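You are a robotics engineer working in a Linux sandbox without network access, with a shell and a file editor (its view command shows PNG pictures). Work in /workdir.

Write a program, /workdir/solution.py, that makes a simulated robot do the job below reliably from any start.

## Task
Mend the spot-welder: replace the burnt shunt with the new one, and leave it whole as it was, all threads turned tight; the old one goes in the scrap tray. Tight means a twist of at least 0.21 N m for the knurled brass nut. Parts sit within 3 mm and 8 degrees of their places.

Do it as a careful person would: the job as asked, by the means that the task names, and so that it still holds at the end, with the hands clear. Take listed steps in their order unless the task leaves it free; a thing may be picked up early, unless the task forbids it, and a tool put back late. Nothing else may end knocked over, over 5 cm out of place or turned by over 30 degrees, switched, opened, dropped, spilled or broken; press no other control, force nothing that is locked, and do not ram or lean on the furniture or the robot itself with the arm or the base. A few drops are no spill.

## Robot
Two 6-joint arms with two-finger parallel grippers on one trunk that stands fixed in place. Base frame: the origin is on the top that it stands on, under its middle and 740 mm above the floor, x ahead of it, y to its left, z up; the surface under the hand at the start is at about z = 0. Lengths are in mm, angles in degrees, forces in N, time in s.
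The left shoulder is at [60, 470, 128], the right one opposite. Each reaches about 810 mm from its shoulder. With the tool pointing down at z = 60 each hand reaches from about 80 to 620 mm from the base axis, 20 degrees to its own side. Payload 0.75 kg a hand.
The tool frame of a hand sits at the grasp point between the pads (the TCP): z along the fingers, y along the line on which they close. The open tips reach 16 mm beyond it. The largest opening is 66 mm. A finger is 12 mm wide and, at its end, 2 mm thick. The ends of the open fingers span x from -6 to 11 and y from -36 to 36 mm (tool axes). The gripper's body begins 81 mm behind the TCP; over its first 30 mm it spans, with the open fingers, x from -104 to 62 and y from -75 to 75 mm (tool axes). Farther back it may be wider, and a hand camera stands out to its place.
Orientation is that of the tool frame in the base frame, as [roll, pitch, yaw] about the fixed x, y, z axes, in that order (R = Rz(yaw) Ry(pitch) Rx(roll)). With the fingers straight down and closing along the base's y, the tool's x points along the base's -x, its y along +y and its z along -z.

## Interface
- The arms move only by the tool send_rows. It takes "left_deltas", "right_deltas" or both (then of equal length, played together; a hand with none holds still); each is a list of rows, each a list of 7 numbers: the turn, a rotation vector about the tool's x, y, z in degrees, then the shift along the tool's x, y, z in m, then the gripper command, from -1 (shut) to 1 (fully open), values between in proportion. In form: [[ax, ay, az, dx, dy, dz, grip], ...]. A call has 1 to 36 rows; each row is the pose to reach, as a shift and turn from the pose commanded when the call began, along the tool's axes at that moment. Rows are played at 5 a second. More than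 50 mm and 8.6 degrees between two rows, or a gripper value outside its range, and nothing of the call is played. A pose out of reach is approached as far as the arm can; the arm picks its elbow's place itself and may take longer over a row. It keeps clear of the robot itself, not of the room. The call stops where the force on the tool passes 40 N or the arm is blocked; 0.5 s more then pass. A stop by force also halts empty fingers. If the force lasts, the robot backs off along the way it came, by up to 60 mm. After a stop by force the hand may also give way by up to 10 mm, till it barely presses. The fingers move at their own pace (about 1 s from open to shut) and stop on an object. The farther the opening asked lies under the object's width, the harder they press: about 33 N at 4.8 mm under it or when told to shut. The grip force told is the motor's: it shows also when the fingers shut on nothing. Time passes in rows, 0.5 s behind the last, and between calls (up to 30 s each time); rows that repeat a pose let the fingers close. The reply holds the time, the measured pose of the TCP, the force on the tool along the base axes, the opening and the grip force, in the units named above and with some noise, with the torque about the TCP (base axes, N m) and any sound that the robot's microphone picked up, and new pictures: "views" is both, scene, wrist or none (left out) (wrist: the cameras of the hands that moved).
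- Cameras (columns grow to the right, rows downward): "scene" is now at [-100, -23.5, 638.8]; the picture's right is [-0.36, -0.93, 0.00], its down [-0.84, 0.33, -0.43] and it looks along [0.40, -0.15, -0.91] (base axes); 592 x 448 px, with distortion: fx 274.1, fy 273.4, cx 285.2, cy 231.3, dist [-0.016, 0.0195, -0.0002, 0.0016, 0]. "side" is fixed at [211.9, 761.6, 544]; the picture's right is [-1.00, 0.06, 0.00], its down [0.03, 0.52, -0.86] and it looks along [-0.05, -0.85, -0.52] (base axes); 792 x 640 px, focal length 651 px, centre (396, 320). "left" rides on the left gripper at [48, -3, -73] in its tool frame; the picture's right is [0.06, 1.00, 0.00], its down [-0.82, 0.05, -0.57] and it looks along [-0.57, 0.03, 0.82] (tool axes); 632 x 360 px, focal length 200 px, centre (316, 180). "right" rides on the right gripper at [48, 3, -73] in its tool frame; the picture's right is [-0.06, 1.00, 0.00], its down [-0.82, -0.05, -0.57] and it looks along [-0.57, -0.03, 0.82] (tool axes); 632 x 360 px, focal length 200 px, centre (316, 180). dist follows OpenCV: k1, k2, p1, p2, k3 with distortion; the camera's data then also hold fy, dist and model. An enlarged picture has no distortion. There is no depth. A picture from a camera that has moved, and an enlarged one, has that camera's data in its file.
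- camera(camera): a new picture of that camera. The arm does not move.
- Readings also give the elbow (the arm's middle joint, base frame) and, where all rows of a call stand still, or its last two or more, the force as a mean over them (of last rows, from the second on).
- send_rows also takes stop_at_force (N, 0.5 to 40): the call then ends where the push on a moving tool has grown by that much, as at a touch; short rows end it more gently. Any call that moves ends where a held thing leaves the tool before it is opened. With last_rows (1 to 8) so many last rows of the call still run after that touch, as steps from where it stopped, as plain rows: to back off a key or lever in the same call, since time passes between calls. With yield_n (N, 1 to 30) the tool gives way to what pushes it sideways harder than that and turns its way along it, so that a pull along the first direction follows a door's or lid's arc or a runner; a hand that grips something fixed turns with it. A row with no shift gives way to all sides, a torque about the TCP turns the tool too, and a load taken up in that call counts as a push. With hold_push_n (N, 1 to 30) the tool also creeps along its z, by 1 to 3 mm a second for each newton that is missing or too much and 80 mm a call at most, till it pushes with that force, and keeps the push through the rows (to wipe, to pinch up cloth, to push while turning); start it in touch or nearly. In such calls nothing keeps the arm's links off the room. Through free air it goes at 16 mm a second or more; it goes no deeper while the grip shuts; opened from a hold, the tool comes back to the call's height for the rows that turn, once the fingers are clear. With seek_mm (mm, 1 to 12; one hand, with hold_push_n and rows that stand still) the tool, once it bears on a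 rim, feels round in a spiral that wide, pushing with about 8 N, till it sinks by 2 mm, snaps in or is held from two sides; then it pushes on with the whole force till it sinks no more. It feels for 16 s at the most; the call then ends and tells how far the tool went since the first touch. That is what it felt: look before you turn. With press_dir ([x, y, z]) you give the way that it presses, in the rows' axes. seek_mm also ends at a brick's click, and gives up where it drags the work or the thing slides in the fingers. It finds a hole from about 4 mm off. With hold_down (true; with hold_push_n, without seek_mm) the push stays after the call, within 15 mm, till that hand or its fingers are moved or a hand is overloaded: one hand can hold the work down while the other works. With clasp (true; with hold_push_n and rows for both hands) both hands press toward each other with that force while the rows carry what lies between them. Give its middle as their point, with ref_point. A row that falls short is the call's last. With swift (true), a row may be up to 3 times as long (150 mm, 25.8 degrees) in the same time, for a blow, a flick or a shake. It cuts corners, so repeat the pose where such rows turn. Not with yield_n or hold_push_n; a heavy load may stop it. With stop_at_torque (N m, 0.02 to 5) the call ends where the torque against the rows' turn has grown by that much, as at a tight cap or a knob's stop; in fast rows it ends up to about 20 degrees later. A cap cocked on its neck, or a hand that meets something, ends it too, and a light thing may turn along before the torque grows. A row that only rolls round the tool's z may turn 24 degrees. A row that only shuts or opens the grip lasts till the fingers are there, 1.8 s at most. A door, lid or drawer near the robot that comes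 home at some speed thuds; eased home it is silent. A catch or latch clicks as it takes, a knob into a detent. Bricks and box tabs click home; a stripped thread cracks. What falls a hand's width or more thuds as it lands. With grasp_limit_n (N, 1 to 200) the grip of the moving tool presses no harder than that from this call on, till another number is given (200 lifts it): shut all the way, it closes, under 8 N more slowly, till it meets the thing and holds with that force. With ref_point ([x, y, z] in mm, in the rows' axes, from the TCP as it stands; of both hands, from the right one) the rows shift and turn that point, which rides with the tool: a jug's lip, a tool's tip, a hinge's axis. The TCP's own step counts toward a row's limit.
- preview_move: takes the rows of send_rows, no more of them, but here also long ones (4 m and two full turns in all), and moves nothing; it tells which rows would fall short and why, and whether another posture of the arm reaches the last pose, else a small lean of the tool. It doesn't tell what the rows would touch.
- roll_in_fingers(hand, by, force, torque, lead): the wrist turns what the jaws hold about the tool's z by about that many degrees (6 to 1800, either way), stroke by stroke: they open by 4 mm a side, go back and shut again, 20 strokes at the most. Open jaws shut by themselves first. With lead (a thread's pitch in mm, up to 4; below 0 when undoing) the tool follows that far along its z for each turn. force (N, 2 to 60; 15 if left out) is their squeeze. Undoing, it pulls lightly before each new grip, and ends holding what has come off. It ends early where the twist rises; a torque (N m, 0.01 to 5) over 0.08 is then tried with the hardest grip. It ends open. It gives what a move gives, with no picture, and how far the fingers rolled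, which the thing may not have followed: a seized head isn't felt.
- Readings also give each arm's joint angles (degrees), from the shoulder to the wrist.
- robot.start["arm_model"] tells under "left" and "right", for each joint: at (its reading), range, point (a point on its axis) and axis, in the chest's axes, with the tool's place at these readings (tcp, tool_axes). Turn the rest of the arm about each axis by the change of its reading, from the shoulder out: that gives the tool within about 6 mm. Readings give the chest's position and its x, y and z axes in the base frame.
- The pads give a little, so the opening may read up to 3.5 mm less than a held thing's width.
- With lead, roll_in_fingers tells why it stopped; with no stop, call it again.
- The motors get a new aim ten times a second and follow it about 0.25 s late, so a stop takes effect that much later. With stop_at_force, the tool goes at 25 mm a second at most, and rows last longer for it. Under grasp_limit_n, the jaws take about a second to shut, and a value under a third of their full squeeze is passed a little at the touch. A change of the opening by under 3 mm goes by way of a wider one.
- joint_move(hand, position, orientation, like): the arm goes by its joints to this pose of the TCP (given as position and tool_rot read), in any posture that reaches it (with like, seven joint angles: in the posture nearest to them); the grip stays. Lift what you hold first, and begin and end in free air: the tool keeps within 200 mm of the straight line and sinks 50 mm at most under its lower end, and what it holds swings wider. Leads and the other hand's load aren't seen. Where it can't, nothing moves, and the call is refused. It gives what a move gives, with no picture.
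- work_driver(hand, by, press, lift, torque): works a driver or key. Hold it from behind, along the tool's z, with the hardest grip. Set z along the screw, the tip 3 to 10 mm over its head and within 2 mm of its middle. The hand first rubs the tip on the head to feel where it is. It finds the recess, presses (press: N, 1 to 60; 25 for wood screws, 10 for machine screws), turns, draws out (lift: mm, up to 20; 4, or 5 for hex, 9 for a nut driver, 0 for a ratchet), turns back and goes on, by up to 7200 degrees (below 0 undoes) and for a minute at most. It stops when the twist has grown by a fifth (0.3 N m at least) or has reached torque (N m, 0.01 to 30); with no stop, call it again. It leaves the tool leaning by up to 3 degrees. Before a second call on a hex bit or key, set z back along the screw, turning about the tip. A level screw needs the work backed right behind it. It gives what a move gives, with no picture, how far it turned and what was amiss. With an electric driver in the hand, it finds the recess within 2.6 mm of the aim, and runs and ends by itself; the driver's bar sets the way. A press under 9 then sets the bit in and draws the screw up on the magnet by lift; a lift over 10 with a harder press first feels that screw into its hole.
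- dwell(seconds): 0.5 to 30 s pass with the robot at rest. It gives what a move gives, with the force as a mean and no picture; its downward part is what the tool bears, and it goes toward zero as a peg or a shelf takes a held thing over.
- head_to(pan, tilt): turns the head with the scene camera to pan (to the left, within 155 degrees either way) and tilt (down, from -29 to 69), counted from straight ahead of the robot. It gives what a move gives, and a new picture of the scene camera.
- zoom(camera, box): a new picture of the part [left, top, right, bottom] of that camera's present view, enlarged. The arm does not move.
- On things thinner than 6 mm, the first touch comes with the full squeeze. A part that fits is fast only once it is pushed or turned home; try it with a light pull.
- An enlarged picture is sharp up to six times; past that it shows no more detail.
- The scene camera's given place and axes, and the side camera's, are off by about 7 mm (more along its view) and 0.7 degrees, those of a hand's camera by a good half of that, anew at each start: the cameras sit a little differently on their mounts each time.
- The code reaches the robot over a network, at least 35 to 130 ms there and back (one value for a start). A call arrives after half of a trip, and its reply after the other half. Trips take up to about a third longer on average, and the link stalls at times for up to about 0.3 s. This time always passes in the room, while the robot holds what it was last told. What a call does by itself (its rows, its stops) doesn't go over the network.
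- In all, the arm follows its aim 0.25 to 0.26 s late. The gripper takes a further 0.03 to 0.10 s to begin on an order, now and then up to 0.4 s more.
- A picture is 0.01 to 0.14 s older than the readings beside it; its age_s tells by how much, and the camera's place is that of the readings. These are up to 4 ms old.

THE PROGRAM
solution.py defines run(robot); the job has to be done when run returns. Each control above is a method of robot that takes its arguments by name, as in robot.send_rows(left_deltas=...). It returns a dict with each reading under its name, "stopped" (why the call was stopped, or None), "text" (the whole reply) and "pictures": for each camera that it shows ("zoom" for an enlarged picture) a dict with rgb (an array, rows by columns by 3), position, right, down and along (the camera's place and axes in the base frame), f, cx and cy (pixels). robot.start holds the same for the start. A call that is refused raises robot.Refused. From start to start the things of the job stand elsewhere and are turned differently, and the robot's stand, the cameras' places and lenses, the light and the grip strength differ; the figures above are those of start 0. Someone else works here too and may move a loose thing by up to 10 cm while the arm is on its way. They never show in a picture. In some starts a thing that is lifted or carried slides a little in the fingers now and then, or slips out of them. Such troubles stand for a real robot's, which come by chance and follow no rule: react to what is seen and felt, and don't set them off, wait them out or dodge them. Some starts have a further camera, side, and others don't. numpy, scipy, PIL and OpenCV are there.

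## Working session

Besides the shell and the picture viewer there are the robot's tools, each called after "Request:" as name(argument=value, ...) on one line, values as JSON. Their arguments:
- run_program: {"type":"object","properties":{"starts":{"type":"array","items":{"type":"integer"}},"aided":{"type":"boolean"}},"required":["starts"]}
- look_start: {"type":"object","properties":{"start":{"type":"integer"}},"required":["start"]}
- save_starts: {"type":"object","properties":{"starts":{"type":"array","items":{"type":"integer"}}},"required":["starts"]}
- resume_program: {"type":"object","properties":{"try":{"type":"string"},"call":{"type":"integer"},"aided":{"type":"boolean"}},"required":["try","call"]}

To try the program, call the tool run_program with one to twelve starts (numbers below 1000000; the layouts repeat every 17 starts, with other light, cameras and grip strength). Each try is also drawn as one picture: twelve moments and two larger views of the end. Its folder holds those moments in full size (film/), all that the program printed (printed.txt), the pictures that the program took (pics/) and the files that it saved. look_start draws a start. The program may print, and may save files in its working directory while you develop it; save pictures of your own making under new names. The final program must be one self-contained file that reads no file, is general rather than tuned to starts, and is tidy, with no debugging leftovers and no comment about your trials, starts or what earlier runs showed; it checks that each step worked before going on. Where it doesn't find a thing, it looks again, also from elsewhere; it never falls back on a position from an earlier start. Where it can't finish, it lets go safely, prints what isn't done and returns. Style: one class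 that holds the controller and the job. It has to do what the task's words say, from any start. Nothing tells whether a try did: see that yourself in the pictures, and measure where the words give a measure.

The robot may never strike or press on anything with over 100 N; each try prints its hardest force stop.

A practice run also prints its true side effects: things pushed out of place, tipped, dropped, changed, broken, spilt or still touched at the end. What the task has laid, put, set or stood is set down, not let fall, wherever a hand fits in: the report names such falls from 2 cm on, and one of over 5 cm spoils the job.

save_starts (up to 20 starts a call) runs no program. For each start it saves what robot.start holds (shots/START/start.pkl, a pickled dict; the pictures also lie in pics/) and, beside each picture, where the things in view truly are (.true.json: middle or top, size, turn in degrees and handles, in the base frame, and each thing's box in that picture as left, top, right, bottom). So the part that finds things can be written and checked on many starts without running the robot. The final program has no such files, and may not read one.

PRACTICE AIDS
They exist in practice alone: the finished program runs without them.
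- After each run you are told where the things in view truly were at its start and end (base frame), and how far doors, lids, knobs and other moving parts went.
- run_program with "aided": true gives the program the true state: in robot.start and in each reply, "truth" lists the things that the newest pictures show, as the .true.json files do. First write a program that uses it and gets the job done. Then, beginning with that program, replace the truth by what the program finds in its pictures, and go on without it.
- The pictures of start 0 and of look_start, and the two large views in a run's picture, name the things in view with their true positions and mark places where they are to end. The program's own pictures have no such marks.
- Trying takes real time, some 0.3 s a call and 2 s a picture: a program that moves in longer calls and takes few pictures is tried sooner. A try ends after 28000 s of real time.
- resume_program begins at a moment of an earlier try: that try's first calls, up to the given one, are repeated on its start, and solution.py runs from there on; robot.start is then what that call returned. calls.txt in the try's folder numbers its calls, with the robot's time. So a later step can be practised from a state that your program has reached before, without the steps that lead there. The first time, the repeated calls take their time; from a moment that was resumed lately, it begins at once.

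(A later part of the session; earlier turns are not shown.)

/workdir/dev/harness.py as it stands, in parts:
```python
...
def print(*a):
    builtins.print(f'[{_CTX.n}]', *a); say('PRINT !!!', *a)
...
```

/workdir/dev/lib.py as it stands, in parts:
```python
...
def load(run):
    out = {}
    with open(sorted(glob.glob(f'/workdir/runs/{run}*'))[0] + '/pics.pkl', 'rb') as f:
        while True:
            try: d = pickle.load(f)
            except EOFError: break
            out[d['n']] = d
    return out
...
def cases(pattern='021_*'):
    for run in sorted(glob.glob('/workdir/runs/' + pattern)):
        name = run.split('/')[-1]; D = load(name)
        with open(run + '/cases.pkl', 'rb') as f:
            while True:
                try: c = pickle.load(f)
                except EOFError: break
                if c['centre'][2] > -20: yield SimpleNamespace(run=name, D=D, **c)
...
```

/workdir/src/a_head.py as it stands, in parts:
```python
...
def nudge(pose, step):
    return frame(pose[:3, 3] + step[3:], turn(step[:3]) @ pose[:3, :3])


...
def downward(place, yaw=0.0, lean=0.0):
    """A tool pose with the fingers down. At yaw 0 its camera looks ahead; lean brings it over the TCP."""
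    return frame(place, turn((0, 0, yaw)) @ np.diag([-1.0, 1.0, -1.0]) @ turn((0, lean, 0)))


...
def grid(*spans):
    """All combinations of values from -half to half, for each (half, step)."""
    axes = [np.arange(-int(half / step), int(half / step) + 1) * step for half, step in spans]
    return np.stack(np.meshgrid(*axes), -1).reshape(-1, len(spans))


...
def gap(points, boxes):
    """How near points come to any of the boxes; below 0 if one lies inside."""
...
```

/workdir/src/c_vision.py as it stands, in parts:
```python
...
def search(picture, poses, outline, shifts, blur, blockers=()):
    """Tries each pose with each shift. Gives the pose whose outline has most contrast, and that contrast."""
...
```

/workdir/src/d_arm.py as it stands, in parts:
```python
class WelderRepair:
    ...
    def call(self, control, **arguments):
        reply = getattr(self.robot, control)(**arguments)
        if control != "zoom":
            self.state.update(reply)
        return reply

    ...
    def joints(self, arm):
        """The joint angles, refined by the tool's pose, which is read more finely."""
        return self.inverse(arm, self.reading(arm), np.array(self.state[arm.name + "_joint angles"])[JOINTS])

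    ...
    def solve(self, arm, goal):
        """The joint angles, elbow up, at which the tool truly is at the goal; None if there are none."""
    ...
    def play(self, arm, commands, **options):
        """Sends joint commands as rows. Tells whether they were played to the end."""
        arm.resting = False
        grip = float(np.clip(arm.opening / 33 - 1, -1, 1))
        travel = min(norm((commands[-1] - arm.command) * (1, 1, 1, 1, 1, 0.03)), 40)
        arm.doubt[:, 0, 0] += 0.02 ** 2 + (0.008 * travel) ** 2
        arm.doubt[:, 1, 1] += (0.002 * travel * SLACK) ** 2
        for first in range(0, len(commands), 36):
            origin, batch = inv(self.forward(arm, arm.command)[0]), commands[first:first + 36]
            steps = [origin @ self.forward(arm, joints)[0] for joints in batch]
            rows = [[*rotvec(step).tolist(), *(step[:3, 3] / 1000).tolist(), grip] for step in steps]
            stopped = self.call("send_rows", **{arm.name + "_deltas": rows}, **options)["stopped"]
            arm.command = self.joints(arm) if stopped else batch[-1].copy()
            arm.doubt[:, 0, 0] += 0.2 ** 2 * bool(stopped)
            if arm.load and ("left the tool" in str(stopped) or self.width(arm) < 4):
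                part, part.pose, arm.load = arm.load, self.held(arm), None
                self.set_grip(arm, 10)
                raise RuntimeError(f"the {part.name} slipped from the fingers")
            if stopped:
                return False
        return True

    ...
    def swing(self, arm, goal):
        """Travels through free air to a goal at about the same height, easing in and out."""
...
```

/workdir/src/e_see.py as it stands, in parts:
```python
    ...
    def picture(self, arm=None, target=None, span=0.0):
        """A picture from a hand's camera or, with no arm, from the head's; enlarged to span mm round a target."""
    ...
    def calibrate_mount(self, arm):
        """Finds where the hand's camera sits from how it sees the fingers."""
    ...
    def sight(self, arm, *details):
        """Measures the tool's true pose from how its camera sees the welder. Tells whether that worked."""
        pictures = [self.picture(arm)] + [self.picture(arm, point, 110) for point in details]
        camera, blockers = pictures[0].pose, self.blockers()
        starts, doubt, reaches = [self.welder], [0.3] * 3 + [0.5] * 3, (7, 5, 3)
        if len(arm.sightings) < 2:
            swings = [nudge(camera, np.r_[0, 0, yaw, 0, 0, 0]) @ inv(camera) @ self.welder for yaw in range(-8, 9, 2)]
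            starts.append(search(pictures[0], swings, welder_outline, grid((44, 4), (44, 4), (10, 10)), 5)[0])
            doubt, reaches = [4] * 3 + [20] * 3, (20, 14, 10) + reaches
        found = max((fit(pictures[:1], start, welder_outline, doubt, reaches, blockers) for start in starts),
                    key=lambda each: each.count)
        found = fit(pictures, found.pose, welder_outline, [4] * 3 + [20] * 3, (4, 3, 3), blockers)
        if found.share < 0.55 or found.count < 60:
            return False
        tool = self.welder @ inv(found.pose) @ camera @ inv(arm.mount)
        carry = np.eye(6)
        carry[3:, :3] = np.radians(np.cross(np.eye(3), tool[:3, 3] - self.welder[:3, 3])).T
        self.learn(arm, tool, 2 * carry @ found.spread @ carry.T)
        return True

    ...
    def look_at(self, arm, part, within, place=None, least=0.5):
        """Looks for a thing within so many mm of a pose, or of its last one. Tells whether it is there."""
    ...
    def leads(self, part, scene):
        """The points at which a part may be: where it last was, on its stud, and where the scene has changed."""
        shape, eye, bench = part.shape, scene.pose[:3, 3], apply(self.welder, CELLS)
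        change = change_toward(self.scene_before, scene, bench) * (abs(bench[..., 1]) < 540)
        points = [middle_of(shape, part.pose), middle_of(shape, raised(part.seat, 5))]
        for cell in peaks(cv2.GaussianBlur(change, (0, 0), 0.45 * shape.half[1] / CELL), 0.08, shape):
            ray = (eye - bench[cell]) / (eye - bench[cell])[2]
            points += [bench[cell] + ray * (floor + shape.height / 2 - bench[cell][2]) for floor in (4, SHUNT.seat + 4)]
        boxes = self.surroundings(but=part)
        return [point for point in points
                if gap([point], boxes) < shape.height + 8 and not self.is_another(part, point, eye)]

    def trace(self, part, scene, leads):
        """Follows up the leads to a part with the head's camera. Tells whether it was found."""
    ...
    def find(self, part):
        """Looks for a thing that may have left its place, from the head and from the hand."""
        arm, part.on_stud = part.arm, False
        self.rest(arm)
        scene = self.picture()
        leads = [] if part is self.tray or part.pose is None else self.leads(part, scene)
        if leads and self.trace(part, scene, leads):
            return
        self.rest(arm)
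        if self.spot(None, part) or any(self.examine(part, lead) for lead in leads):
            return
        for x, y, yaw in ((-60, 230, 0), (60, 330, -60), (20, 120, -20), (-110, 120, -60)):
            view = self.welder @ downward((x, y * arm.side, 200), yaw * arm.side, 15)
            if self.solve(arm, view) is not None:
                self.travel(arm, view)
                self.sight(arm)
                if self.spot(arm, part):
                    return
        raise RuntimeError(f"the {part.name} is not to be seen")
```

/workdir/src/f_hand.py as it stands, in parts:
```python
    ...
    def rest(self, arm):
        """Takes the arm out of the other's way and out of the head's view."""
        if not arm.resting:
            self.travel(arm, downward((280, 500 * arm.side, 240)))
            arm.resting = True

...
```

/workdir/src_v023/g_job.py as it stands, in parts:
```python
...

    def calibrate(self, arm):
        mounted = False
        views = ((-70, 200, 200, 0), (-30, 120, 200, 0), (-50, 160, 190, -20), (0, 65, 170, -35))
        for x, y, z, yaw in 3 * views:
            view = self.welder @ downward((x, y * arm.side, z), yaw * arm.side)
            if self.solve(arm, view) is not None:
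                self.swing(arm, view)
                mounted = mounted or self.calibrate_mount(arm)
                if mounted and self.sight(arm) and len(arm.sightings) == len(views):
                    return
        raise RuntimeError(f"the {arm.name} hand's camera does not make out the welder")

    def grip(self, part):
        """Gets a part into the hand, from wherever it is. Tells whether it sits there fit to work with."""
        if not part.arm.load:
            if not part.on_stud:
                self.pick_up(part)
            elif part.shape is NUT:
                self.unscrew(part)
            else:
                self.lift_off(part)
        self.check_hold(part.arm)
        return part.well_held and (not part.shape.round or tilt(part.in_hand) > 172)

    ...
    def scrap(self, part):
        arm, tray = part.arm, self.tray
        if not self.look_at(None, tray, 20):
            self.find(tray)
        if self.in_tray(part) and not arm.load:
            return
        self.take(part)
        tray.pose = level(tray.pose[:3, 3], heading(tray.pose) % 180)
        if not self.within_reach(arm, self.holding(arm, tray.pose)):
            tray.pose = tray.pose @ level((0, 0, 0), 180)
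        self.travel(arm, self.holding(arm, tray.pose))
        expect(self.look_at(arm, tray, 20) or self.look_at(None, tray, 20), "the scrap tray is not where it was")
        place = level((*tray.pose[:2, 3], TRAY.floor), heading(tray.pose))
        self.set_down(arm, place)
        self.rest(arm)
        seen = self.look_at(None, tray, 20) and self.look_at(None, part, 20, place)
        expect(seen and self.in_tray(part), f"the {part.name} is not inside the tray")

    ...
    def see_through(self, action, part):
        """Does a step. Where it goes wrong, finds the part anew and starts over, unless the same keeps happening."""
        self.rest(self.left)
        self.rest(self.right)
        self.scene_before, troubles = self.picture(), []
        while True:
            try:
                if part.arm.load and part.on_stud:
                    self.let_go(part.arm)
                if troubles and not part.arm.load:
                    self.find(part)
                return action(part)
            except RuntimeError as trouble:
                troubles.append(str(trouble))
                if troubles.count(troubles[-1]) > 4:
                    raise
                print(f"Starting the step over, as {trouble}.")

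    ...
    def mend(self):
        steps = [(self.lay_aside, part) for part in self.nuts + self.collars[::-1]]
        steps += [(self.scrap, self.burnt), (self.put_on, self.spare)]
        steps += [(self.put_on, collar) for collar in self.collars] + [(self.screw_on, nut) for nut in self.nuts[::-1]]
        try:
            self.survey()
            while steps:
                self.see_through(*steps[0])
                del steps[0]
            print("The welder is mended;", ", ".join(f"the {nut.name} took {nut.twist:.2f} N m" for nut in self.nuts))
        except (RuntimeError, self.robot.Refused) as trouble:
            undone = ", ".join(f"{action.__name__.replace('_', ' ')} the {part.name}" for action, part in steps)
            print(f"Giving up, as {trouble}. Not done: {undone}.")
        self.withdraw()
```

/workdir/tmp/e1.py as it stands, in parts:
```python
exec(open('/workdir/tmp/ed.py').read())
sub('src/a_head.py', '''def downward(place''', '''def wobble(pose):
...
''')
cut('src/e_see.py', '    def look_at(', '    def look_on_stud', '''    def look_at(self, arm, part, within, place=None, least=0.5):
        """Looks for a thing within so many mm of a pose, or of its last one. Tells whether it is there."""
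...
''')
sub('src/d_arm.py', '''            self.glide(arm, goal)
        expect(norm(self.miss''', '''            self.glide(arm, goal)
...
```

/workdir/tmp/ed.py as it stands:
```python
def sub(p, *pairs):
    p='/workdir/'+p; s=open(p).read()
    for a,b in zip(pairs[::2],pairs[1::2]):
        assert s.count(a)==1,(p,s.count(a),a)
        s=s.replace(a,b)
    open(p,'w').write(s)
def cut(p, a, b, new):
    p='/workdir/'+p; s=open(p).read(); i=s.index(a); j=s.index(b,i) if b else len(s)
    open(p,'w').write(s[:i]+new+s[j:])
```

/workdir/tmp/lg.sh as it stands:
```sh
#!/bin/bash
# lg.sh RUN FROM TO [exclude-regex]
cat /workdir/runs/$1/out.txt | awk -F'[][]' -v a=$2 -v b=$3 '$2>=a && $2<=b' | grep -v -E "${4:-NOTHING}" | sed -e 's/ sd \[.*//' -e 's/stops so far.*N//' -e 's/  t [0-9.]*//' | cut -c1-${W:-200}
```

```bash
cd /workdir && W=200 tmp/lg.sh 024_start106 284 312 'fit .* sight'; python3 tmp/sm.py 024_start108 600 700 'merits|truth'
```

```text
[284] truth burnt shunt [163.0, 40.0, 108.0] yaw -90.0 tilt 0 [82.0, 134.0]
[284] R glide<slide [ 0.1 -2.2 136.8] z [ 0.1 19.8] F [1.4, 5.1, -4.3] Tz 0.07 w 29.9 33.5 q6 -12.5 
[285] truth burnt shunt [163.0, 39.0, 108.0] yaw -90.0 tilt 0 [82.0, 133.0]
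[285] R glide<slide [ -0.3 -3.6 136.8] z [ 0. 19.5] F [1.6, 3.0, -5.2] Tz 0.08 w 29.9 33.0 q6 -12.4 
[286] truth burnt shunt [163.0, 39.0, 115.0] yaw -90.0 tilt 0 [89.0, 141.0]
[286] R glide<slide [ -0.6 -3.1 144.4] z [-0.2 19.1] F [-0.7, -2.1, -4.6] Tz 0.0 w 29.9 33.1 q6 -12.4 
[287] truth burnt shunt [163.0, 39.0, 116.0] yaw -90.0 tilt 0 [90.0, 143.0]
[287] R glide<slide [ -0.6 -3.1 145.3] z [-0.1 19.1] F [0.9, 0.6, -6.8] Tz -0.03 w 29.9 32.8 q6 -12.4 
[288] truth burnt shunt [163.0, 39.0, 121.0] yaw -90.0 tilt 0 [95.0, 146.0]
[288] R glide<slide [ -0.2 -3.2 149.5] z [-0. 19.6] F [1.7, 8.0, -3.0] Tz -0.06 w 29.9 32.8 q6 -12.4 
[289] truth burnt shunt [163.0, 38.0, 125.0] yaw -90.0 tilt 1 [99.0, 151.0]
[289] R glide<slide [ -0.7 -4.1 153.8] z [-0.1 19. ] F [-1.3, -4.7, -6.1] Tz 0.0 w 29.9 32.9 q6 -12.4 
[289] === lift_off burnt shunt None [ 0. 0. 62.] 0.0 tilt 0
[290] fit 82 check_hold share 0.99 78 moved [ 0.33 0.05 0.02 0.35 0.21 -0. ]
[290] fit 83 check_hold share 0.99 78 moved [ 0.35 0.02 0.01 0.37 0.25 -0.04]
[290] === check_hold right None [16.1 -0.24 52.11] [15.67 15.36 89.13]
[291] truth burnt shunt [162.0, 37.0, 130.0] yaw -90.0 tilt 1 [103.0, 157.0]
[291] R glide<travel [ -0.9 -5.5 158.9] z [-0.3 18.5] F [0.2, -1.2, -7.0] Tz 0.03 w 29.9 33.0 q6 -12.4 
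[292] truth burnt shunt [204.0, -310.0, 130.0] yaw 0.0 tilt 1 [104.0, 156.0]
[292] R swing<travel [ 41.8 -351.6 160.5] z [-19.3 1. ] F [5.0, 3.5, -2.0] Tz -0.09 w 29.9 32.8 q6 -143.0 
[293] fit 84 look_at share 1.00 68 moved [ 0. 0.11 -0.01 0. -0.24 0.57]
[293] === look_at right scrap tray True [ 19.9 -355.63 0.57] 89.9 tilt 0
[294] truth burnt shunt [182.0, -312.0, 66.0] yaw -1.0 tilt 1 [40.0, 92.0]
[294] R glide<set_down [ 20.1 -353.5 96.2] z [-19.8 1. ] F [0.2, 0.2, 0.0] Tz -0.01 w 29.9 33.3 q6 -143.5 
[295] !!! sight right False
[296] fit 87 check_hold share 1.00 79 moved [ 0.04 0. -0.01 0.13 -0.01 -0.08]
[296] fit 88 check_hold share 1.00 79 moved [ 0.04 0.01 -0.01 0.14 -0.01 -0.08]
[296] === check_hold right None [16.25 -0.23 52.14] [15.7 15.33 89.13]
[297] truth burnt shunt [179.0, -313.0, 43.0] yaw 1.0 tilt 10 [4.0, 82.0]
[297] R glide<settle [ 20.1 -353.5 72.5] z [-19.6 0.2] F [-0.4, -0.6, 15.1] Tz -0.07 w 29.9 32.4 q6 -144.7 
[298] R glide<settle [ 20.1 -353. 72.4] z [-19.7 0.1] F [-7.0, -2.1, 18.9] Tz 0.14 w 29.9 32.7 q6 -144.6 
[299] R glide<slide [ 20.4 -353.1 70.9] z [-19.8 0.1] F [-6.0, -1.5, 21.2] Tz 0.37 w 29.9 33.3 q6 -144.2 
[300] R glide<slide [ 21.5 -353.2 69.4] z [-20. 0.1] F [-4.8, 0.2, 24.7] Tz 0.27 w 29.9 33.1 q6 -144.4 
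[300] === lower right 10.912406328025241
[300] PRINT !!! Starting the step over, as something is in the way of the burnt shunt.
[301] fit 89 look_at share 0.57 107 moved [-0.01 -0.01 -0.03 -1.16 0.57 -0. ]
[301] === look_at scrap tray True [ 36.9 -355.07 0.57] 89.9 tilt 0
[302] fit 90 check_hold share 0.30 24 moved [-0.18 0.28 -0.14 -0.23 -0.03 -0.04]
[302] fit 91 check_hold share 0.99 111 moved [-0.11 8.78 0.68 -7.62 -0.17 3.93]
[302] === check_hold right None [ 7.73 -0.06 51.11] [ 8.61 8.61 89.2 ]
[303] truth burnt shunt [192.0, -314.0, 65.0] yaw 0.0 tilt 9 [27.0, 104.0]
[303] R glide<travel [ 33.5 -355.3 92.2] z [-19.3 0.3] F [-1.0, 0.3, -7.7] Tz -0.01 w 29.9 33.5 q6 -144.0 
[304] truth burnt shunt [193.0, -315.0, 143.0] yaw -1.0 tilt 9 [106.0, 181.0]
[304] R glide<travel [ 34.1 -356.1 170.3] z [-18.8 0.3] F [0.4, -0.5, -7.7] Tz 0.03 w 29.9 32.6 q6 -140.3 
[305] truth burnt shunt [204.0, -313.0, 131.0] yaw 0.0 tilt 1 [104.0, 158.0]
[305] R swing<travel [ 41.7 -353.5 158.7] z [-11.5 -0. ] F [5.2, 2.8, -1.3] Tz 0.08 w 29.9 33.0 q6 -138.0 
[306] fit 92 look_at share 0.99 71 moved [ 0. 0.19 -0.11 -0. -0.03 -0.23]
[306] === look_at right scrap tray True [ 42.17 -355.09 0.35] 89.7 tilt 0
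[307] truth burnt shunt [206.0, -315.0, 65.0] yaw 0.0 tilt 1 [38.0, 93.0]
[307] R glide<set_down [ 44.2 -355.4 92.8] z [-11.8 -0.5] F [0.8, 1.3, -1.0] Tz -0.07 w 29.9 32.8 q6 -139.8 
[308] !!! sight right False
[309] truth burnt shunt [206.0, -315.0, 65.0] yaw 0.0 tilt 2 [38.0, 93.0]
[309] fit 95 check_hold share 0.96 106 moved [-0.03 0.34 -0.05 -0.22 -0.03 -0.2 ]
[309] fit 96 check_hold share 0.96 108 moved [-0.03 0.46 -0.04 -0.26 -0.03 -0.32]
[309] === check_hold right None [ 7.56 -0.03 51.36] [ 8.32 8.37 89.26]
[310] truth burnt shunt [205.0, -313.0, 39.0] yaw 0.0 tilt 0 [14.0, 65.0]
[310] R glide<settle [ 43. -353.8 66.8] z [-10.8 0.1] F [1.4, -0.2, -0.8] Tz -0.04 w 29.9 33.0 q6 -140.6 
[311] truth burnt shunt [206.0, -315.0, 33.0] yaw 0.0 tilt 0 [7.0, 59.0]
[311] R glide<slide [ 43.6 -355. 60.5] z [-10.7 -0. ] F [0.9, 0.7, -0.6] Tz 0.06 w 29.9 33.0 q6 -140.5 
[312] truth burnt shunt [206.0, -314.0, 32.0] yaw 0.0 tilt 0 [7.0, 58.0]
[312] R glide<slide [ 43.9 -355.1 59.6] z [-10.7 -0.1] F [-0.7, 0.6, -0.8] Tz 0.06 w 29.9 32.8 q6 -140.5 
[600] truth knurled brass nut [213.0, -25.0, 89.0] yaw 23.0 tilt 0 [80.0, 97.0]
[601] truth knurled brass nut [213.0, -25.0, 88.0] yaw -138.0 tilt 0 [80.0, 97.0]
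[607] truth knurled brass nut [213.0, -25.0, 88.0] yaw 59.0 tilt 0 [79.0, 96.0]
[608] truth pressure collar [213.0, -24.0, 73.0] yaw -149.0 tilt 0 [68.0, 79.0]
[608] truth knurled brass nut [213.0, -25.0, 87.0] yaw 25.0 tilt 0 [79.0, 96.0]
[611] truth knurled brass nut [213.0, -25.0, 87.0] yaw 23.0 tilt 0 [79.0, 96.0]
[622] >>> see_through screw_on left nut
  grasp True w 29 open 44 cost -10 slant 0 left 0 q [ 84 1 132 -3 44 37] 0.3s
[629] truth knurled brass nut [129.0, 256.0, 9.0] yaw -80.0 tilt 0 [0.0, 17.0]
[631] !!! look_at left nut False [-114 149 -0] -45 tilt 0 #191 0.00 0
[631] RETRY the left nut is not where it was.
[631] >>> find left nut | knurled brass nut [129.0, 256.0, 9.0] yaw -80.0 tilt 0 [0.0, 17.0]
[642] merits 168 t0 [-84 216 8] 168 t0 [-84 216 8] 167 t0 [-84 216 8] 166 t0 [-84 216 8] #192 0.93 121
[642] recognise left nut True [-84 216 -0] -137 tilt 0 m168 t0 #192 0.93 121
  grasp True w 29 open 44 cost -10 slant 0 left 0 q [ 74 -8 143 -3 42 10] 0.4s
[648] look_at left nut True [-86 218 1] -62 tilt 0 #195 0.88 109
[651] look_at left nut True [-86 218 0] -62 tilt 0 #196 0.77 97
[654] truth knurled brass nut [128.0, 256.0, 9.0] yaw -79.0 tilt 0 [0.0, 17.0]
[655] truth knurled brass nut [130.0, 254.0, 35.0] yaw -79.0 tilt 0 [26.0, 44.0]
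[657] truth knurled brass nut [-107.0, 363.0, 15.0] yaw -41.0 tilt 90 [-4.0, 35.0]
[658] truth knurled brass nut [-355.0, 272.0, -400.0] yaw -20.0 tilt 89 [-417.0, -384.0]
[659] truth knurled brass nut [-499.0, -455.0, -725.0] yaw 71.0 tilt 90 [-741.0, -708.0]
[659] RETRY the left nut slipped from the fingers.
[659] >>> find left nut | knurled brass nut [-499.0, -455.0, -725.0] yaw 71.0 tilt 90 [-741.0, -708.0]
[660] truth knurled brass nut [-508.0, -481.0, -725.0] yaw 70.0 tilt 90 [-745.0, -705.0]
[661] truth knurled brass nut [-519.0, -512.0, -725.0] yaw -110.0 tilt 90 [-745.0, -704.0]
[662] truth knurled brass nut [-619.0, -794.0, -725.0] yaw -109.0 tilt 90 [-745.0, -705.0]
[663] truth knurled brass nut [-698.0, -1020.0, -725.0] yaw 71.0 tilt 90 [-746.0, -704.0]
[669] merits 38 t89 [-122 431 50] 37 t89 [-135 399 87] 36 t90 [-95 487 4] 35 t89 [-106 472 0] #199 0.48 83
[678] !!! look_at left nut False [-86 214 126] -63 tilt 1 #203 0.30 20
[679] !!! look_at left nut False [-86 214 126] -63 tilt 1 #204 0.10 14
[680] !!! look_at left nut False [-86 214 126] -63 tilt 1 #205 0.14 20
[681] !!! look_at left nut False [-86 214 126] -63 tilt 1 #206 0.06 9
[682] !!! look_at left nut False [-86 214 126] -63 tilt 1 #207 0.06 9
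[687] merits 0 t67 [-107 164 19] 0 t105 [-129 160 3] 0 t106 [-120 164 9] 0 t113 [-107 165 19] #210 0.00 0
[692] merits 0 t100 [-144 121 4] 0 t89 [-149 120 14] 0 t106 [-131 144 14] 0 t115 [-126 144 18] #213 0.00 0
[698] merits 22 t62 [-91 497 24] 22 t78 [-96 465 18] 22 t78 [-95 465 19] 21 t78 [-103 462 15] #216 0.55 90
[699] PRINT !!! Giving up, as row 1 steps farther than a row can; nothing moved. Not done: screw on the left nut.
```

```bash
cd /workdir && cat dev/exp21.py | head -50; python3 - <<'EOF'
import pickle, glob, numpy as np
for run in sorted(glob.glob('/workdir/runs/021_*')):
    out=[]
    with open(run + '/cases.pkl', 'rb') as f:
        while True:
            try: c = pickle.load(f)
            except EOFError: break
            if 'shunt' in c['part']: continue
            t=c['truth']; 
            out.append('%s:%s' % (c['part'].split()[1][0], 'FLOOR' if c['centre'][2]<-20 else 't%d z%d'%(t['tilt'] if isinstance(t,dict) else -1, c['centre'][2])))
    print(run[-3:], *out, sep=' | ')
print(c.keys())
EOF
```

```text
120 | n:t0 z9 | n:t0 z19 | c:t0 z6 | c:t180 z16
121 | n:t180 z9 | n:FLOOR | c:t0 z6 | c:t0 z6
122 | n:FLOOR | n:FLOOR | c:t180 z6 | c:t0 z16
123 | n:t159 z13 | n:t180 z9 | c:t180 z6 | c:t180 z6
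124 | n:t180 z9 | n:t0 z9 | c:t180 z74 | c:t0 z6
125 | n:t82 z25 | n:t0 z9 | c:t180 z74 | c:t158 z72
126 | n:t170 z76 | n:t0 z19 | c:t0 z6 | c:t180 z6
127 | n:FLOOR | n:t0 z19 | c:t0 z6 | c:t90 z13
128 | n:t180 z71 | n:t0 z9 | c:t90 z81 | c:t180 z6
129 | n:t90 z15 | n:FLOOR | c:t180 z6 | c:t166 z71
130 | n:t156 z76 | n:t0 z19 | c:t90 z23
131 | n:FLOOR | n:t0 z9 | c:t0 z16 | c:t180 z68
dict_keys(['part', 'n', 'truth', 'centre', 'last'])cat: dev/exp21.py: No such file or directory
```

```bash
cd /workdir && W=230 sed -n '/^\[654\]/,/^\[660\]/p' runs/024_start108/out.txt | cut -c1-220 | grep -v fit; for r in runs/01[678]_* runs/022_* runs/024_*; do grep -B8 "slipped from" $r/out.txt | grep -E "^\[[0-9]+\] [LR] |slipped" | grep -B2 slipped | sed -e 's/ z \[.*Tz [-0-9.]*//' -e 's/q6 [-0-9.]*//' -e 's/PRINT !!! Starting the step over, as//' | cut -c1-130 | sed "s|^|${r:5} |"; done
```

```text
[654] truth knurled brass nut [128.0, 256.0, 9.0] yaw -79.0 tilt 0 [0.0, 17.0]
[654] L set_grip<close_on  t 1218.3 [-86.2 217.4 21.9] z [-0.3 0.2] F [0.0, -1.1, 0.5] Tz -0.03 w 28.4 32.7 q6 10.2 
[655] truth knurled brass nut [130.0, 254.0, 35.0] yaw -79.0 tilt 0 [26.0, 44.0]
[655] L glide<pick_up  t 1221.2 [-85.4 216. 48.3] z [ 0.1 -0. ] F [0.1, -0.2, -4.5] Tz 0.01 w 28.4 33.2 q6 10.1 
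[655] === pick_up left nut None [-86.03 218.34 0.41] -62.1 tilt 0
[656] === check_hold left None [ 0.18 0.14 21.36] [-0.36 -0.68 -0.21]
[657] truth knurled brass nut [-107.0, 363.0, 15.0] yaw -41.0 tilt 90 [-4.0, 35.0]
[657] L glide<travel  t 1226.4 [-86.4 214.9 148.2] z [-0. -0.5] F [-0.9, -3.1, 0.6] Tz 0.07 w 0.0 17.9 q6 9.3 stopped in row 17 (left hand): the held thing left the tool; the commanded pose is now the measured one heard:
[658] truth knurled brass nut [-355.0, 272.0, -400.0] yaw -20.0 tilt 89 [-417.0, -384.0]
[658] L relax<set_grip  t 1227.2 [-86.1 214.5 148.2] z [ 0. -0.6] F [0.1, -1.0, 2.0] Tz 0.04 w 0.0 18.1 q6 9.3  heard: thud
[659] truth knurled brass nut [-499.0, -455.0, -725.0] yaw 71.0 tilt 90 [-741.0, -708.0]
[659] L set_grip  t 1228.7 [-86.3 214.6 148. ] z [-0.1 -0.6] F [-0.9, -0.2, 0.9] Tz 0.08 w 10.0 0.1 q6 9.2  heard: thud, thud
[659] PRINT !!! Starting the step over, as the left nut slipped from the fingers.
[659] >>> find left nut
[660] truth knurled brass nut [-508.0, -481.0, -725.0] yaw 70.0 tilt 90 [-745.0, -705.0]
018_start1 [170] R glide<travel  t 314.3 [ 0.1 -65.4 149.3] w 0.0 21.7  stopped in row 6 (right hand): the held thing left the tool; the comm
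018_start1 [170]  the right nut slipped from the fingers.
018_start1 --
018_start1 [194] R set_grip<close_on  t 343.7 [ -0.6 -64.3 106.4] w 28.3 32.8  
018_start1 [195] R urge<unscrew  t 345.6 [-20. -54.4 106.7] w 0.0 25.4  stopped in row 7 (right hand): the held thing left the tool; the comm
018_start1 [195]  the right nut slipped from the fingers.
018_start108 [420] R glide<pick_up  t 727.1 [-113.5 -245.4 37.9] w 25.9 32.8  
018_start108 [422] R glide<travel  t 732.4 [-114.3 -244.6 148.4] w 0.0 25.2  stopped in row 18 (right hand): the held thing left the tool; the 
018_start108 [422]  the right collar slipped from the fingers.
018_start111 [284] R glide<slide  t 523.5 [ -0.4 -3.9 155.9] w 29.8 32.9  
018_start111 [286] R swing<travel  t 527.8 [ 64.9 -163.4 156.8] w 0.0 26.3  stopped in row 12 (right hand): the held thing left the tool; the c
018_start111 [286]  the burnt shunt slipped from the fingers.
018_start112 [173] R glide<slide  t 317.6 [ 0.4 -64.3 123.7] w 30.2 0.0  
018_start112 [176] R glide<travel  t 320.2 [ 0.3 -64.6 125.2] w 0.0 23.8  stopped in row 1 (right hand): the held thing left the tool; the comm
018_start112 [176]  the right nut slipped from the fingers.
018_start112 --
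018_start112 [199] R set_grip<close_on  t 348.9 [ -0.9 -65.7 106.9] w 29.1 32.7  
018_start112 [200] R urge<unscrew  t 350.9 [-22.4 -58.8 107.1] w 0.0 23.0  stopped in row 7 (right hand): the held thing left the tool; the com
018_start112 [200]  the right nut slipped from the fingers.
018_start113 [172] R glide<travel  t 325.8 [ -0.9 -67.1 147. ] w 0.0 19.4   heard: thud
018_start113 [172]  the right nut slipped from the fingers.
018_start113 --
018_start113 [222] R swing<travel  t 393.8 [-111.7 -170.1 148.5] w 29.0 33.2  
018_start113 [223] R glide<set_down  t 396.3 [-112.2 -175.7 85.5] w 0.0 21.7  stopped in row 9 (right hand): the held thing left the tool; the 
018_start113 [223]  the right nut slipped from the fingers.
018_start113 [569] R glide<pick_up  t 940.0 [-198.5 -205.2 40.3] w 28.3 32.9  
018_start113 [571] R glide<travel  t 945.5 [-198.6 -204.2 146.7] w 0.0 25.9  stopped in row 18 (right hand): the held thing left the tool; the 
018_start113 [571]  the right nut slipped from the fingers.
024_start108 [343] L relax<set_grip  t 629.0 [ 67.6 325.6 151.5] w 0.0 21.3  
024_start108 [344] L set_grip  t 630.4 [ 68. 325.3 151.5] w 10.0 0.1  
024_start108 [344]  the new shunt slipped from the fingers.
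024_start108 --
024_start108 [658] L relax<set_grip  t 1227.2 [-86.1 214.5 148.2] w 0.0 18.1   heard: thud
024_start108 [659] L set_grip  t 1228.7 [-86.3 214.6 148. ] w 10.0 0.1   heard: thud, thud
024_start108 [659]  the left nut slipped from the fingers.
024_start111 [209] R relax<set_grip  t 392.1 [ -1.3 -67.7 148.7] w 0.0 25.5  
024_start111 [210] R set_grip  t 393.5 [ -1.5 -67.1 148.3] w 10.0 0.0  
024_start111 [210]  the right collar slipped from the fingers.
024_start112 [255] L relax<set_grip  t 467.5 [-113.4 230.8 99.5] w 0.0 23.0  
024_start112 [256] L set_grip  t 468.9 [-113.4 230.7 99.8] w 10.1 0.0  
024_start112 [256]  the left collar slipped from the fingers.
024_start112 --
024_start112 [285] L relax<set_grip  t 509.2 [-110.9 226. 45.5] w 0.0 16.7  
024_start112 [286] L set_grip  t 510.6 [-111.6 226.6 45.8] w 10.1 0.1  
024_start112 [286]  the left collar slipped from the fingers.
024_start113 [216] R relax<set_grip  t 417.6 [-117.3 -238.5 154.3] w 0.0 24.0  
024_start113 [217] R set_grip  t 419.9 [-117.4 -238.5 154.3] w 10.1 0.0  
024_start113 [217]  the right collar slipped from the fingers.
```

```bash
cd /workdir && grep -h -o "out of reach, approached.*" runs/024_start1{08,16}/out.txt | cut -c1-400 | head -4; cat > tmp/e2.py <<'EOF'
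exec(open('/workdir/tmp/ed.py').read())
sub('src/e_see.py', '''            swings = [nudge(camera, np.r_[0, 0, yaw, 0, 0, 0]) @ inv(camera) @ self.welder for yaw in range(-8, 9, 2)]
            starts.append(search(pictures[0], swings, welder_outline, grid((44, 4), (44, 4), (10, 10)), 5)[0])
            doubt, reaches = [4] * 3 + [20] * 3, (20, 14, 10) + reaches
''', '''            for lean in grid((3, 3), (4, 4)):
                swings = [nudge(camera, (*lean, yaw, 0, 0, 0)) @ inv(camera) @ self.welder for yaw in range(-6, 7, 3)]
                starts.append(search(pictures[0], swings, welder_outline, grid((40, 4), (32, 4), (8, 8)), 5, blockers)[0])
            doubt, reaches = [4] * 3 + [20] * 3, (10,) + reaches
''',
'''                if gap([point], boxes) < shape.height + 8 and''', '''                if -12 < gap([point], boxes) < shape.height + 8 and''',
'''        scene = self.picture()
        leads = [] if part is self.tray or part.pose is None else self.leads(part, scene)
        if leads and self.trace(part, scene, leads):
            return
        self.rest(arm)
''', '''        if part is not self.tray and part.pose is not None:
            scene = self.picture()
            leads = self.leads(part, scene)
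            if self.trace(part, scene, leads):
                return
            self.rest(arm)
''', 'arm, part.on_stud = part.arm, False', 'arm, leads, part.on_stud = part.arm, [], False')
cut('src/g_job.py', '    def calibrate(', '    def grip(', '''    def calibrate(self, arm):
        """Learns where a hand truly is, from views of the welder that all have to agree."""
        for shift in (0, 20, -20):
            arm.sightings.clear()
            for x, y, z, yaw in ((-30, 120, 200, 0), (-50, 160, 190, -20), (0, 65, 170, -35), (-70, 200, 200, 0)):
                view = self.welder @ downward((x + shift, y * arm.side, z), yaw * arm.side)
                if self.solve(arm, view) is not None:
                    self.swing(arm, view)
                    if not ((arm.sightings or self.calibrate_mount(arm)) and self.sight(arm)):
                        break
            if len(arm.sightings) > 2:
                return
        raise RuntimeError(f"the {arm.name} hand's camera does not make out the welder")

''')
sub('src/g_job.py', 'self.look_at(arm, tray, 20) or', 'self.look_at(arm, tray, 8) or',
 'except RuntimeError as trouble:', 'except (RuntimeError, self.robot.Refused) as trouble:')
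sub('src/d_arm.py', '''            stopped = self.call("send_rows", **{arm.name + "_deltas": rows}, **options)["stopped"]
''', '''            reply = self.call("send_rows", **{arm.name + "_deltas": rows}, **options)
            fell_short = "out of reach" in reply["text"] and abs(batch[-1] - self.joints(arm)).max() > 2
            stopped = reply["stopped"] or fell_short
''')
EOF
python3 tmp/e2.py; dev/mk.sh job
```

```text
out of reach, approached as far as the arm can: row 4 (row 4: the arm would meet the robot's body; short by 19.0 mm and 1.0 degrees)
out of reach, approached as far as the arm can: row 26 (row 26: the arm would meet the robot's body; short by 9.0 mm and 0.0 degrees)
out of reach, approached as far as the arm can: row 1 (row 1: the arm is stretched; short by 18.0 mm and 1.0 degrees)
out of reach, approached as far as the arm can: row 1 (row 1: the arm is stretched; short by 15.0 mm and 1.0 degrees)
```

Request:
run_program(starts=[116,117,118,119,132,133,134,135], aided=true)

```text
start 116: the program ran to its end; ended at 1469 s after 751 calls; force stops 0; side effects: none; picture: runs/025_start116/film.png
truly, at the start (base frame, mm): new shunt middle [232.0, 431.0, 26.0], turned 88.0 degrees; pressure collar middle [213.0, 105.0, 74.0], turned -90.0 degrees; pressure collar middle [213.0, -25.0, 74.0], turned -90.0 degrees; knurled brass nut middle [213.0, 105.0, 88.0], turned -90.0 degrees; knurled brass nut middle [213.0, -25.0, 88.0], turned -90.0 degrees; burnt shunt middle [213.0, 40.0, 88.0], turned -90.0 degrees; scrap tray top [253.0, -315.0, 4.0], turned -90.0 degrees; leaflet middle [581.0, 11.0, 133.0], turned -88.0 degrees; scrap tray middle [253.0, -315.0, 15.0], turned -90.0 degrees
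truly, at the end (base frame, mm): new shunt middle [213.0, 39.0, 88.0], turned -90.0 degrees; pressure collar middle [214.0, 105.0, 73.0], turned -39.0 degrees; pressure collar middle [214.0, -24.0, 73.0], turned -138.0 degrees; knurled brass nut middle [213.0, 105.0, 87.0], turned -66.0 degrees; knurled brass nut middle [213.0, -25.0, 87.0], turned 69.0 degrees; burnt shunt middle [254.0, -314.0, 30.0], turned 0.0 degrees; scrap tray top [253.0, -315.0, 4.0], turned -90.0 degrees; scrap tray middle [253.0, -315.0, 15.0], turned -90.0 degrees; mug middle [538.0, -430.0, 48.0], turned 50.0 degrees; dust mask middle [538.0, 510.0, 32.0], turned -70.0 degrees
[274] Starting the step over, as the right hand does not come to its goal.
[351] Starting the step over, as the new shunt is not where it was.
[747] The welder is mended; the left nut took 0.35 N m, the right nut took 0.37 N m

start 117: the program ran to its end; ended at 1205 s after 712 calls; force stops 0; side effects: none; picture: runs/025_start117/film.png
truly, at the start (base frame, mm): new shunt middle [72.0, 258.0, 26.0], turned 123.0 degrees; pressure collar middle [263.0, 105.0, 74.0], turned -90.0 degrees; pressure collar middle [263.0, -25.0, 74.0], turned -90.0 degrees; knurled brass nut middle [263.0, 105.0, 88.0], turned -90.0 degrees; knurled brass nut middle [263.0, -25.0, 88.0], turned -90.0 degrees; burnt shunt middle [263.0, 40.0, 88.0], turned -90.0 degrees; scrap tray top [303.0, -315.0, 4.0], turned -90.0 degrees; scrap tray middle [303.0, -315.0, 15.0], turned -90.0 degrees; leaflet middle [556.0, 15.0, 133.0], turned -82.0 degrees
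truly, at the end (base frame, mm): new shunt middle [263.0, 40.0, 88.0], turned 90.0 degrees; pressure collar middle [264.0, 105.0, 73.0], turned -32.0 degrees; pressure collar middle [264.0, -24.0, 73.0], turned -150.0 degrees; knurled brass nut middle [263.0, 105.0, 87.0], turned -38.0 degrees; knurled brass nut middle [263.0, -25.0, 87.0], turned 72.0 degrees; burnt shunt middle [304.0, -314.0, 30.0], turned 0.0 degrees; scrap tray top [303.0, -315.0, 4.0], turned -90.0 degrees; scrap tray middle [303.0, -315.0, 15.0], turned -90.0 degrees; dust mask middle [588.0, 510.0, 32.0], turned -70.0 degrees; mug middle [588.0, -430.0, 48.0], turned 50.0 degrees
[337] Starting the step over, as the left hand does not come to its goal.
[708] The welder is mended; the left nut took 0.35 N m, the right nut took 0.36 N m

start 118: the program ran to its end; ended at 1246 s after 739 calls; force stops 0; side effects: none; picture: runs/025_start118/film.png
truly, at the start (base frame, mm): new shunt middle [301.0, 409.0, 26.0], turned 11.0 degrees; pressure collar middle [213.0, 105.0, 74.0], turned -90.0 degrees; pressure collar middle [213.0, -25.0, 74.0], turned -90.0 degrees; knurled brass nut middle [213.0, 105.0, 88.0], turned -90.0 degrees; knurled brass nut middle [213.0, -25.0, 88.0], turned -90.0 degrees; burnt shunt middle [213.0, 40.0, 88.0], turned -90.0 degrees; scrap tray top [253.0, -315.0, 4.0], turned -90.0 degrees; leaflet middle [558.0, -90.0, 133.0], turned -101.0 degrees; scrap tray middle [253.0, -315.0, 15.0], turned -90.0 degrees
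truly, at the end (base frame, mm): new shunt middle [213.0, 41.0, 88.0], turned 90.0 degrees; pressure collar middle [213.0, 105.0, 73.0], turned -30.0 degrees; pressure collar middle [213.0, -24.0, 73.0], turned -122.0 degrees; knurled brass nut middle [213.0, 105.0, 87.0], turned -59.0 degrees; knurled brass nut middle [213.0, -25.0, 87.0], turned 122.0 degrees; burnt shunt middle [254.0, -314.0, 30.0], turned 0.0 degrees; scrap tray top [253.0, -315.0, 4.0], turned -90.0 degrees; scrap tray middle [253.0, -315.0, 15.0], turned -90.0 degrees; mug middle [538.0, -430.0, 48.0], turned 50.0 degrees; dust mask middle [538.0, 510.0, 32.0], turned -70.0 degrees
[342] Starting the step over, as the new shunt slipped from the fingers.
[448] Starting the step over, as the right collar is not where it was.
[734] The welder is mended; the left nut took 0.34 N m, the right nut took 0.37 N m

start 119: the program ran to its end; ended at 1161 s after 683 calls; force stops 0; side effects: none; picture: runs/025_start119/film.png
truly, at the start (base frame, mm): new shunt middle [88.0, 121.0, 26.0], turned -96.0 degrees; pressure collar middle [263.0, 105.0, 74.0], turned -90.0 degrees; pressure collar middle [263.0, -25.0, 74.0], turned -90.0 degrees; knurled brass nut middle [263.0, 105.0, 88.0], turned -90.0 degrees; knurled brass nut middle [263.0, -25.0, 88.0], turned -90.0 degrees; burnt shunt middle [263.0, 40.0, 88.0], turned -90.0 degrees; scrap tray top [303.0, -315.0, 4.0], turned -90.0 degrees; scrap tray middle [303.0, -315.0, 15.0], turned -90.0 degrees; leaflet middle [578.0, -45.0, 133.0], turned -103.0 degrees
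truly, at the end (base frame, mm): new shunt middle [264.0, 39.0, 88.0], turned -90.0 degrees; pressure collar middle [264.0, 105.0, 73.0], turned 0.0 degrees; pressure collar middle [263.0, -24.0, 73.0], turned -148.0 degrees; knurled brass nut middle [263.0, 105.0, 87.0], turned -149.0 degrees; knurled brass nut middle [263.0, -25.0, 87.0], turned 81.0 degrees; burnt shunt middle [304.0, -315.0, 30.0], turned 0.0 degrees; scrap tray top [303.0, -315.0, 4.0], turned -90.0 degrees; scrap tray middle [303.0, -315.0, 15.0], turned -90.0 degrees; mug middle [588.0, -430.0, 48.0], turned 50.0 degrees; dust mask middle [588.0, 510.0, 32.0], turned -70.0 degrees
[679] The welder is mended; the left nut took 0.44 N m, the right nut took 0.44 N m

start 132: the program ran to its end; ended at 1220 s after 711 calls; force stops 0; side effects: none; picture: runs/025_start132/film.png
truly, at the start (base frame, mm): new shunt middle [403.0, 354.0, 26.0], turned 94.0 degrees; pressure collar middle [263.0, 55.0, 74.0], turned -90.0 degrees; pressure collar middle [263.0, -75.0, 74.0], turned -90.0 degrees; knurled brass nut middle [263.0, 55.0, 88.0], turned -90.0 degrees; knurled brass nut middle [263.0, -75.0, 88.0], turned -90.0 degrees; burnt shunt middle [263.0, -10.0, 88.0], turned -90.0 degrees; scrap tray top [303.0, -365.0, 4.0], turned -90.0 degrees; leaflet middle [576.0, -68.0, 133.0], turned -76.0 degrees; scrap tray middle [303.0, -365.0, 15.0], turned -90.0 degrees
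truly, at the end (base frame, mm): new shunt middle [262.0, -10.0, 88.0], turned -90.0 degrees; pressure collar middle [263.0, 55.0, 73.0], turned -32.0 degrees; pressure collar middle [263.0, -74.0, 73.0], turned -149.0 degrees; knurled brass nut middle [263.0, 55.0, 87.0], turned -98.0 degrees; knurled brass nut middle [263.0, -75.0, 87.0], turned 81.0 degrees; burnt shunt middle [305.0, -365.0, 30.0], turned 0.0 degrees; scrap tray top [303.0, -365.0, 4.0], turned -90.0 degrees; scrap tray middle [303.0, -365.0, 15.0], turned -90.0 degrees; mug middle [588.0, -480.0, 48.0], turned 50.0 degrees; dust mask middle [588.0, 460.0, 32.0], turned -70.0 degrees
[591] Starting the step over, as the left nut is not where it was.
[707] The welder is mended; the left nut took 0.45 N m, the right nut took 0.40 N m

start 133: the program ran to its end; ended at 1194 s after 688 calls; force stops 0; side effects: none; picture: runs/025_start133/film.png
truly, at the start (base frame, mm): new shunt middle [232.0, 431.0, 26.0], turned 88.0 degrees; pressure collar middle [213.0, 105.0, 74.0], turned -90.0 degrees; pressure collar middle [213.0, -25.0, 74.0], turned -90.0 degrees; knurled brass nut middle [213.0, 105.0, 88.0], turned -90.0 degrees; knurled brass nut middle [213.0, -25.0, 88.0], turned -90.0 degrees; burnt shunt middle [213.0, 40.0, 88.0], turned -90.0 degrees; scrap tray top [253.0, -315.0, 4.0], turned -90.0 degrees; leaflet middle [581.0, 11.0, 133.0], turned -88.0 degrees; scrap tray middle [253.0, -315.0, 15.0], turned -90.0 degrees; dust mask middle [538.0, 510.0, 32.0], turned -70.0 degrees; mug middle [538.0, -430.0, 48.0], turned 50.0 degrees
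truly, at the end (base frame, mm): new shunt middle [213.0, 40.0, 88.0], turned 90.0 degrees; pressure collar middle [213.0, 105.0, 73.0], turned -15.0 degrees; pressure collar middle [213.0, -24.0, 73.0], turned -149.0 degrees; knurled brass nut middle [213.0, 105.0, 87.0], turned -157.0 degrees; knurled brass nut middle [213.0, -25.0, 87.0], turned 45.0 degrees; burnt shunt middle [251.0, -315.0, 30.0], turned 0.0 degrees; scrap tray top [253.0, -315.0, 4.0], turned -90.0 degrees; scrap tray middle [253.0, -315.0, 15.0], turned -90.0 degrees; mug middle [538.0, -430.0, 48.0], turned 50.0 degrees; dust mask middle [538.0, 510.0, 32.0], turned -70.0 degrees
[684] The welder is mended; the left nut took 0.35 N m, the right nut took 0.44 N m

start 134: the program ran to its end; ended at 1164 s after 683 calls; force stops 0; side effects: none; picture: runs/025_start134/film.png
truly, at the start (base frame, mm): new shunt middle [72.0, 258.0, 26.0], turned 123.0 degrees; pressure collar middle [263.0, 105.0, 74.0], turned -90.0 degrees; pressure collar middle [263.0, -25.0, 74.0], turned -90.0 degrees; knurled brass nut middle [263.0, 105.0, 88.0], turned -90.0 degrees; knurled brass nut middle [263.0, -25.0, 88.0], turned -90.0 degrees; burnt shunt middle [263.0, 40.0, 88.0], turned -90.0 degrees; scrap tray top [303.0, -315.0, 4.0], turned -90.0 degrees; scrap tray middle [303.0, -315.0, 15.0], turned -90.0 degrees; leaflet middle [556.0, 15.0, 133.0], turned -82.0 degrees
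truly, at the end (base frame, mm): new shunt middle [264.0, 40.0, 88.0], turned 90.0 degrees; pressure collar middle [263.0, 104.0, 73.0], turned -31.0 degrees; pressure collar middle [264.0, -24.0, 73.0], turned -149.0 degrees; knurled brass nut middle [263.0, 105.0, 87.0], turned -126.0 degrees; knurled brass nut middle [263.0, -25.0, 87.0], turned 84.0 degrees; burnt shunt middle [304.0, -314.0, 30.0], turned 0.0 degrees; scrap tray top [303.0, -315.0, 4.0], turned -90.0 degrees; scrap tray middle [303.0, -315.0, 15.0], turned -90.0 degrees; dust mask middle [588.0, 510.0, 32.0], turned -70.0 degrees; mug middle [588.0, -430.0, 48.0], turned 50.0 degrees
[679] The welder is mended; the left nut took 0.35 N m, the right nut took 0.36 N m

start 135: the program ran to its end; ended at 1163 s after 692 calls; force stops 0; side effects: none; picture: runs/025_start135/film.png
truly, at the start (base frame, mm): new shunt middle [301.0, 409.0, 26.0], turned 11.0 degrees; pressure collar middle [213.0, 105.0, 74.0], turned -90.0 degrees; pressure collar middle [213.0, -25.0, 74.0], turned -90.0 degrees; knurled brass nut middle [213.0, 105.0, 88.0], turned -90.0 degrees; knurled brass nut middle [213.0, -25.0, 88.0], turned -90.0 degrees; burnt shunt middle [213.0, 40.0, 88.0], turned -90.0 degrees; scrap tray top [253.0, -315.0, 4.0], turned -90.0 degrees; leaflet middle [558.0, -90.0, 133.0], turned -101.0 degrees; scrap tray middle [253.0, -315.0, 15.0], turned -90.0 degrees
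truly, at the end (base frame, mm): new shunt middle [213.0, 40.0, 88.0], turned 90.0 degrees; pressure collar middle [214.0, 105.0, 73.0], turned -31.0 degrees; pressure collar middle [213.0, -24.0, 73.0], turned -148.0 degrees; knurled brass nut middle [213.0, 105.0, 87.0], turned -176.0 degrees; knurled brass nut middle [213.0, -25.0, 87.0], turned 67.0 degrees; burnt shunt middle [255.0, -314.0, 30.0], turned 0.0 degrees; scrap tray top [253.0, -315.0, 4.0], turned -90.0 degrees; scrap tray middle [253.0, -315.0, 15.0], turned -90.0 degrees; dust mask middle [538.0, 510.0, 32.0], turned -70.0 degrees; mug middle [538.0, -430.0, 48.0], turned 50.0 degrees
[688] The welder is mended; the left nut took 0.38 N m, the right nut took 0.35 N m
```

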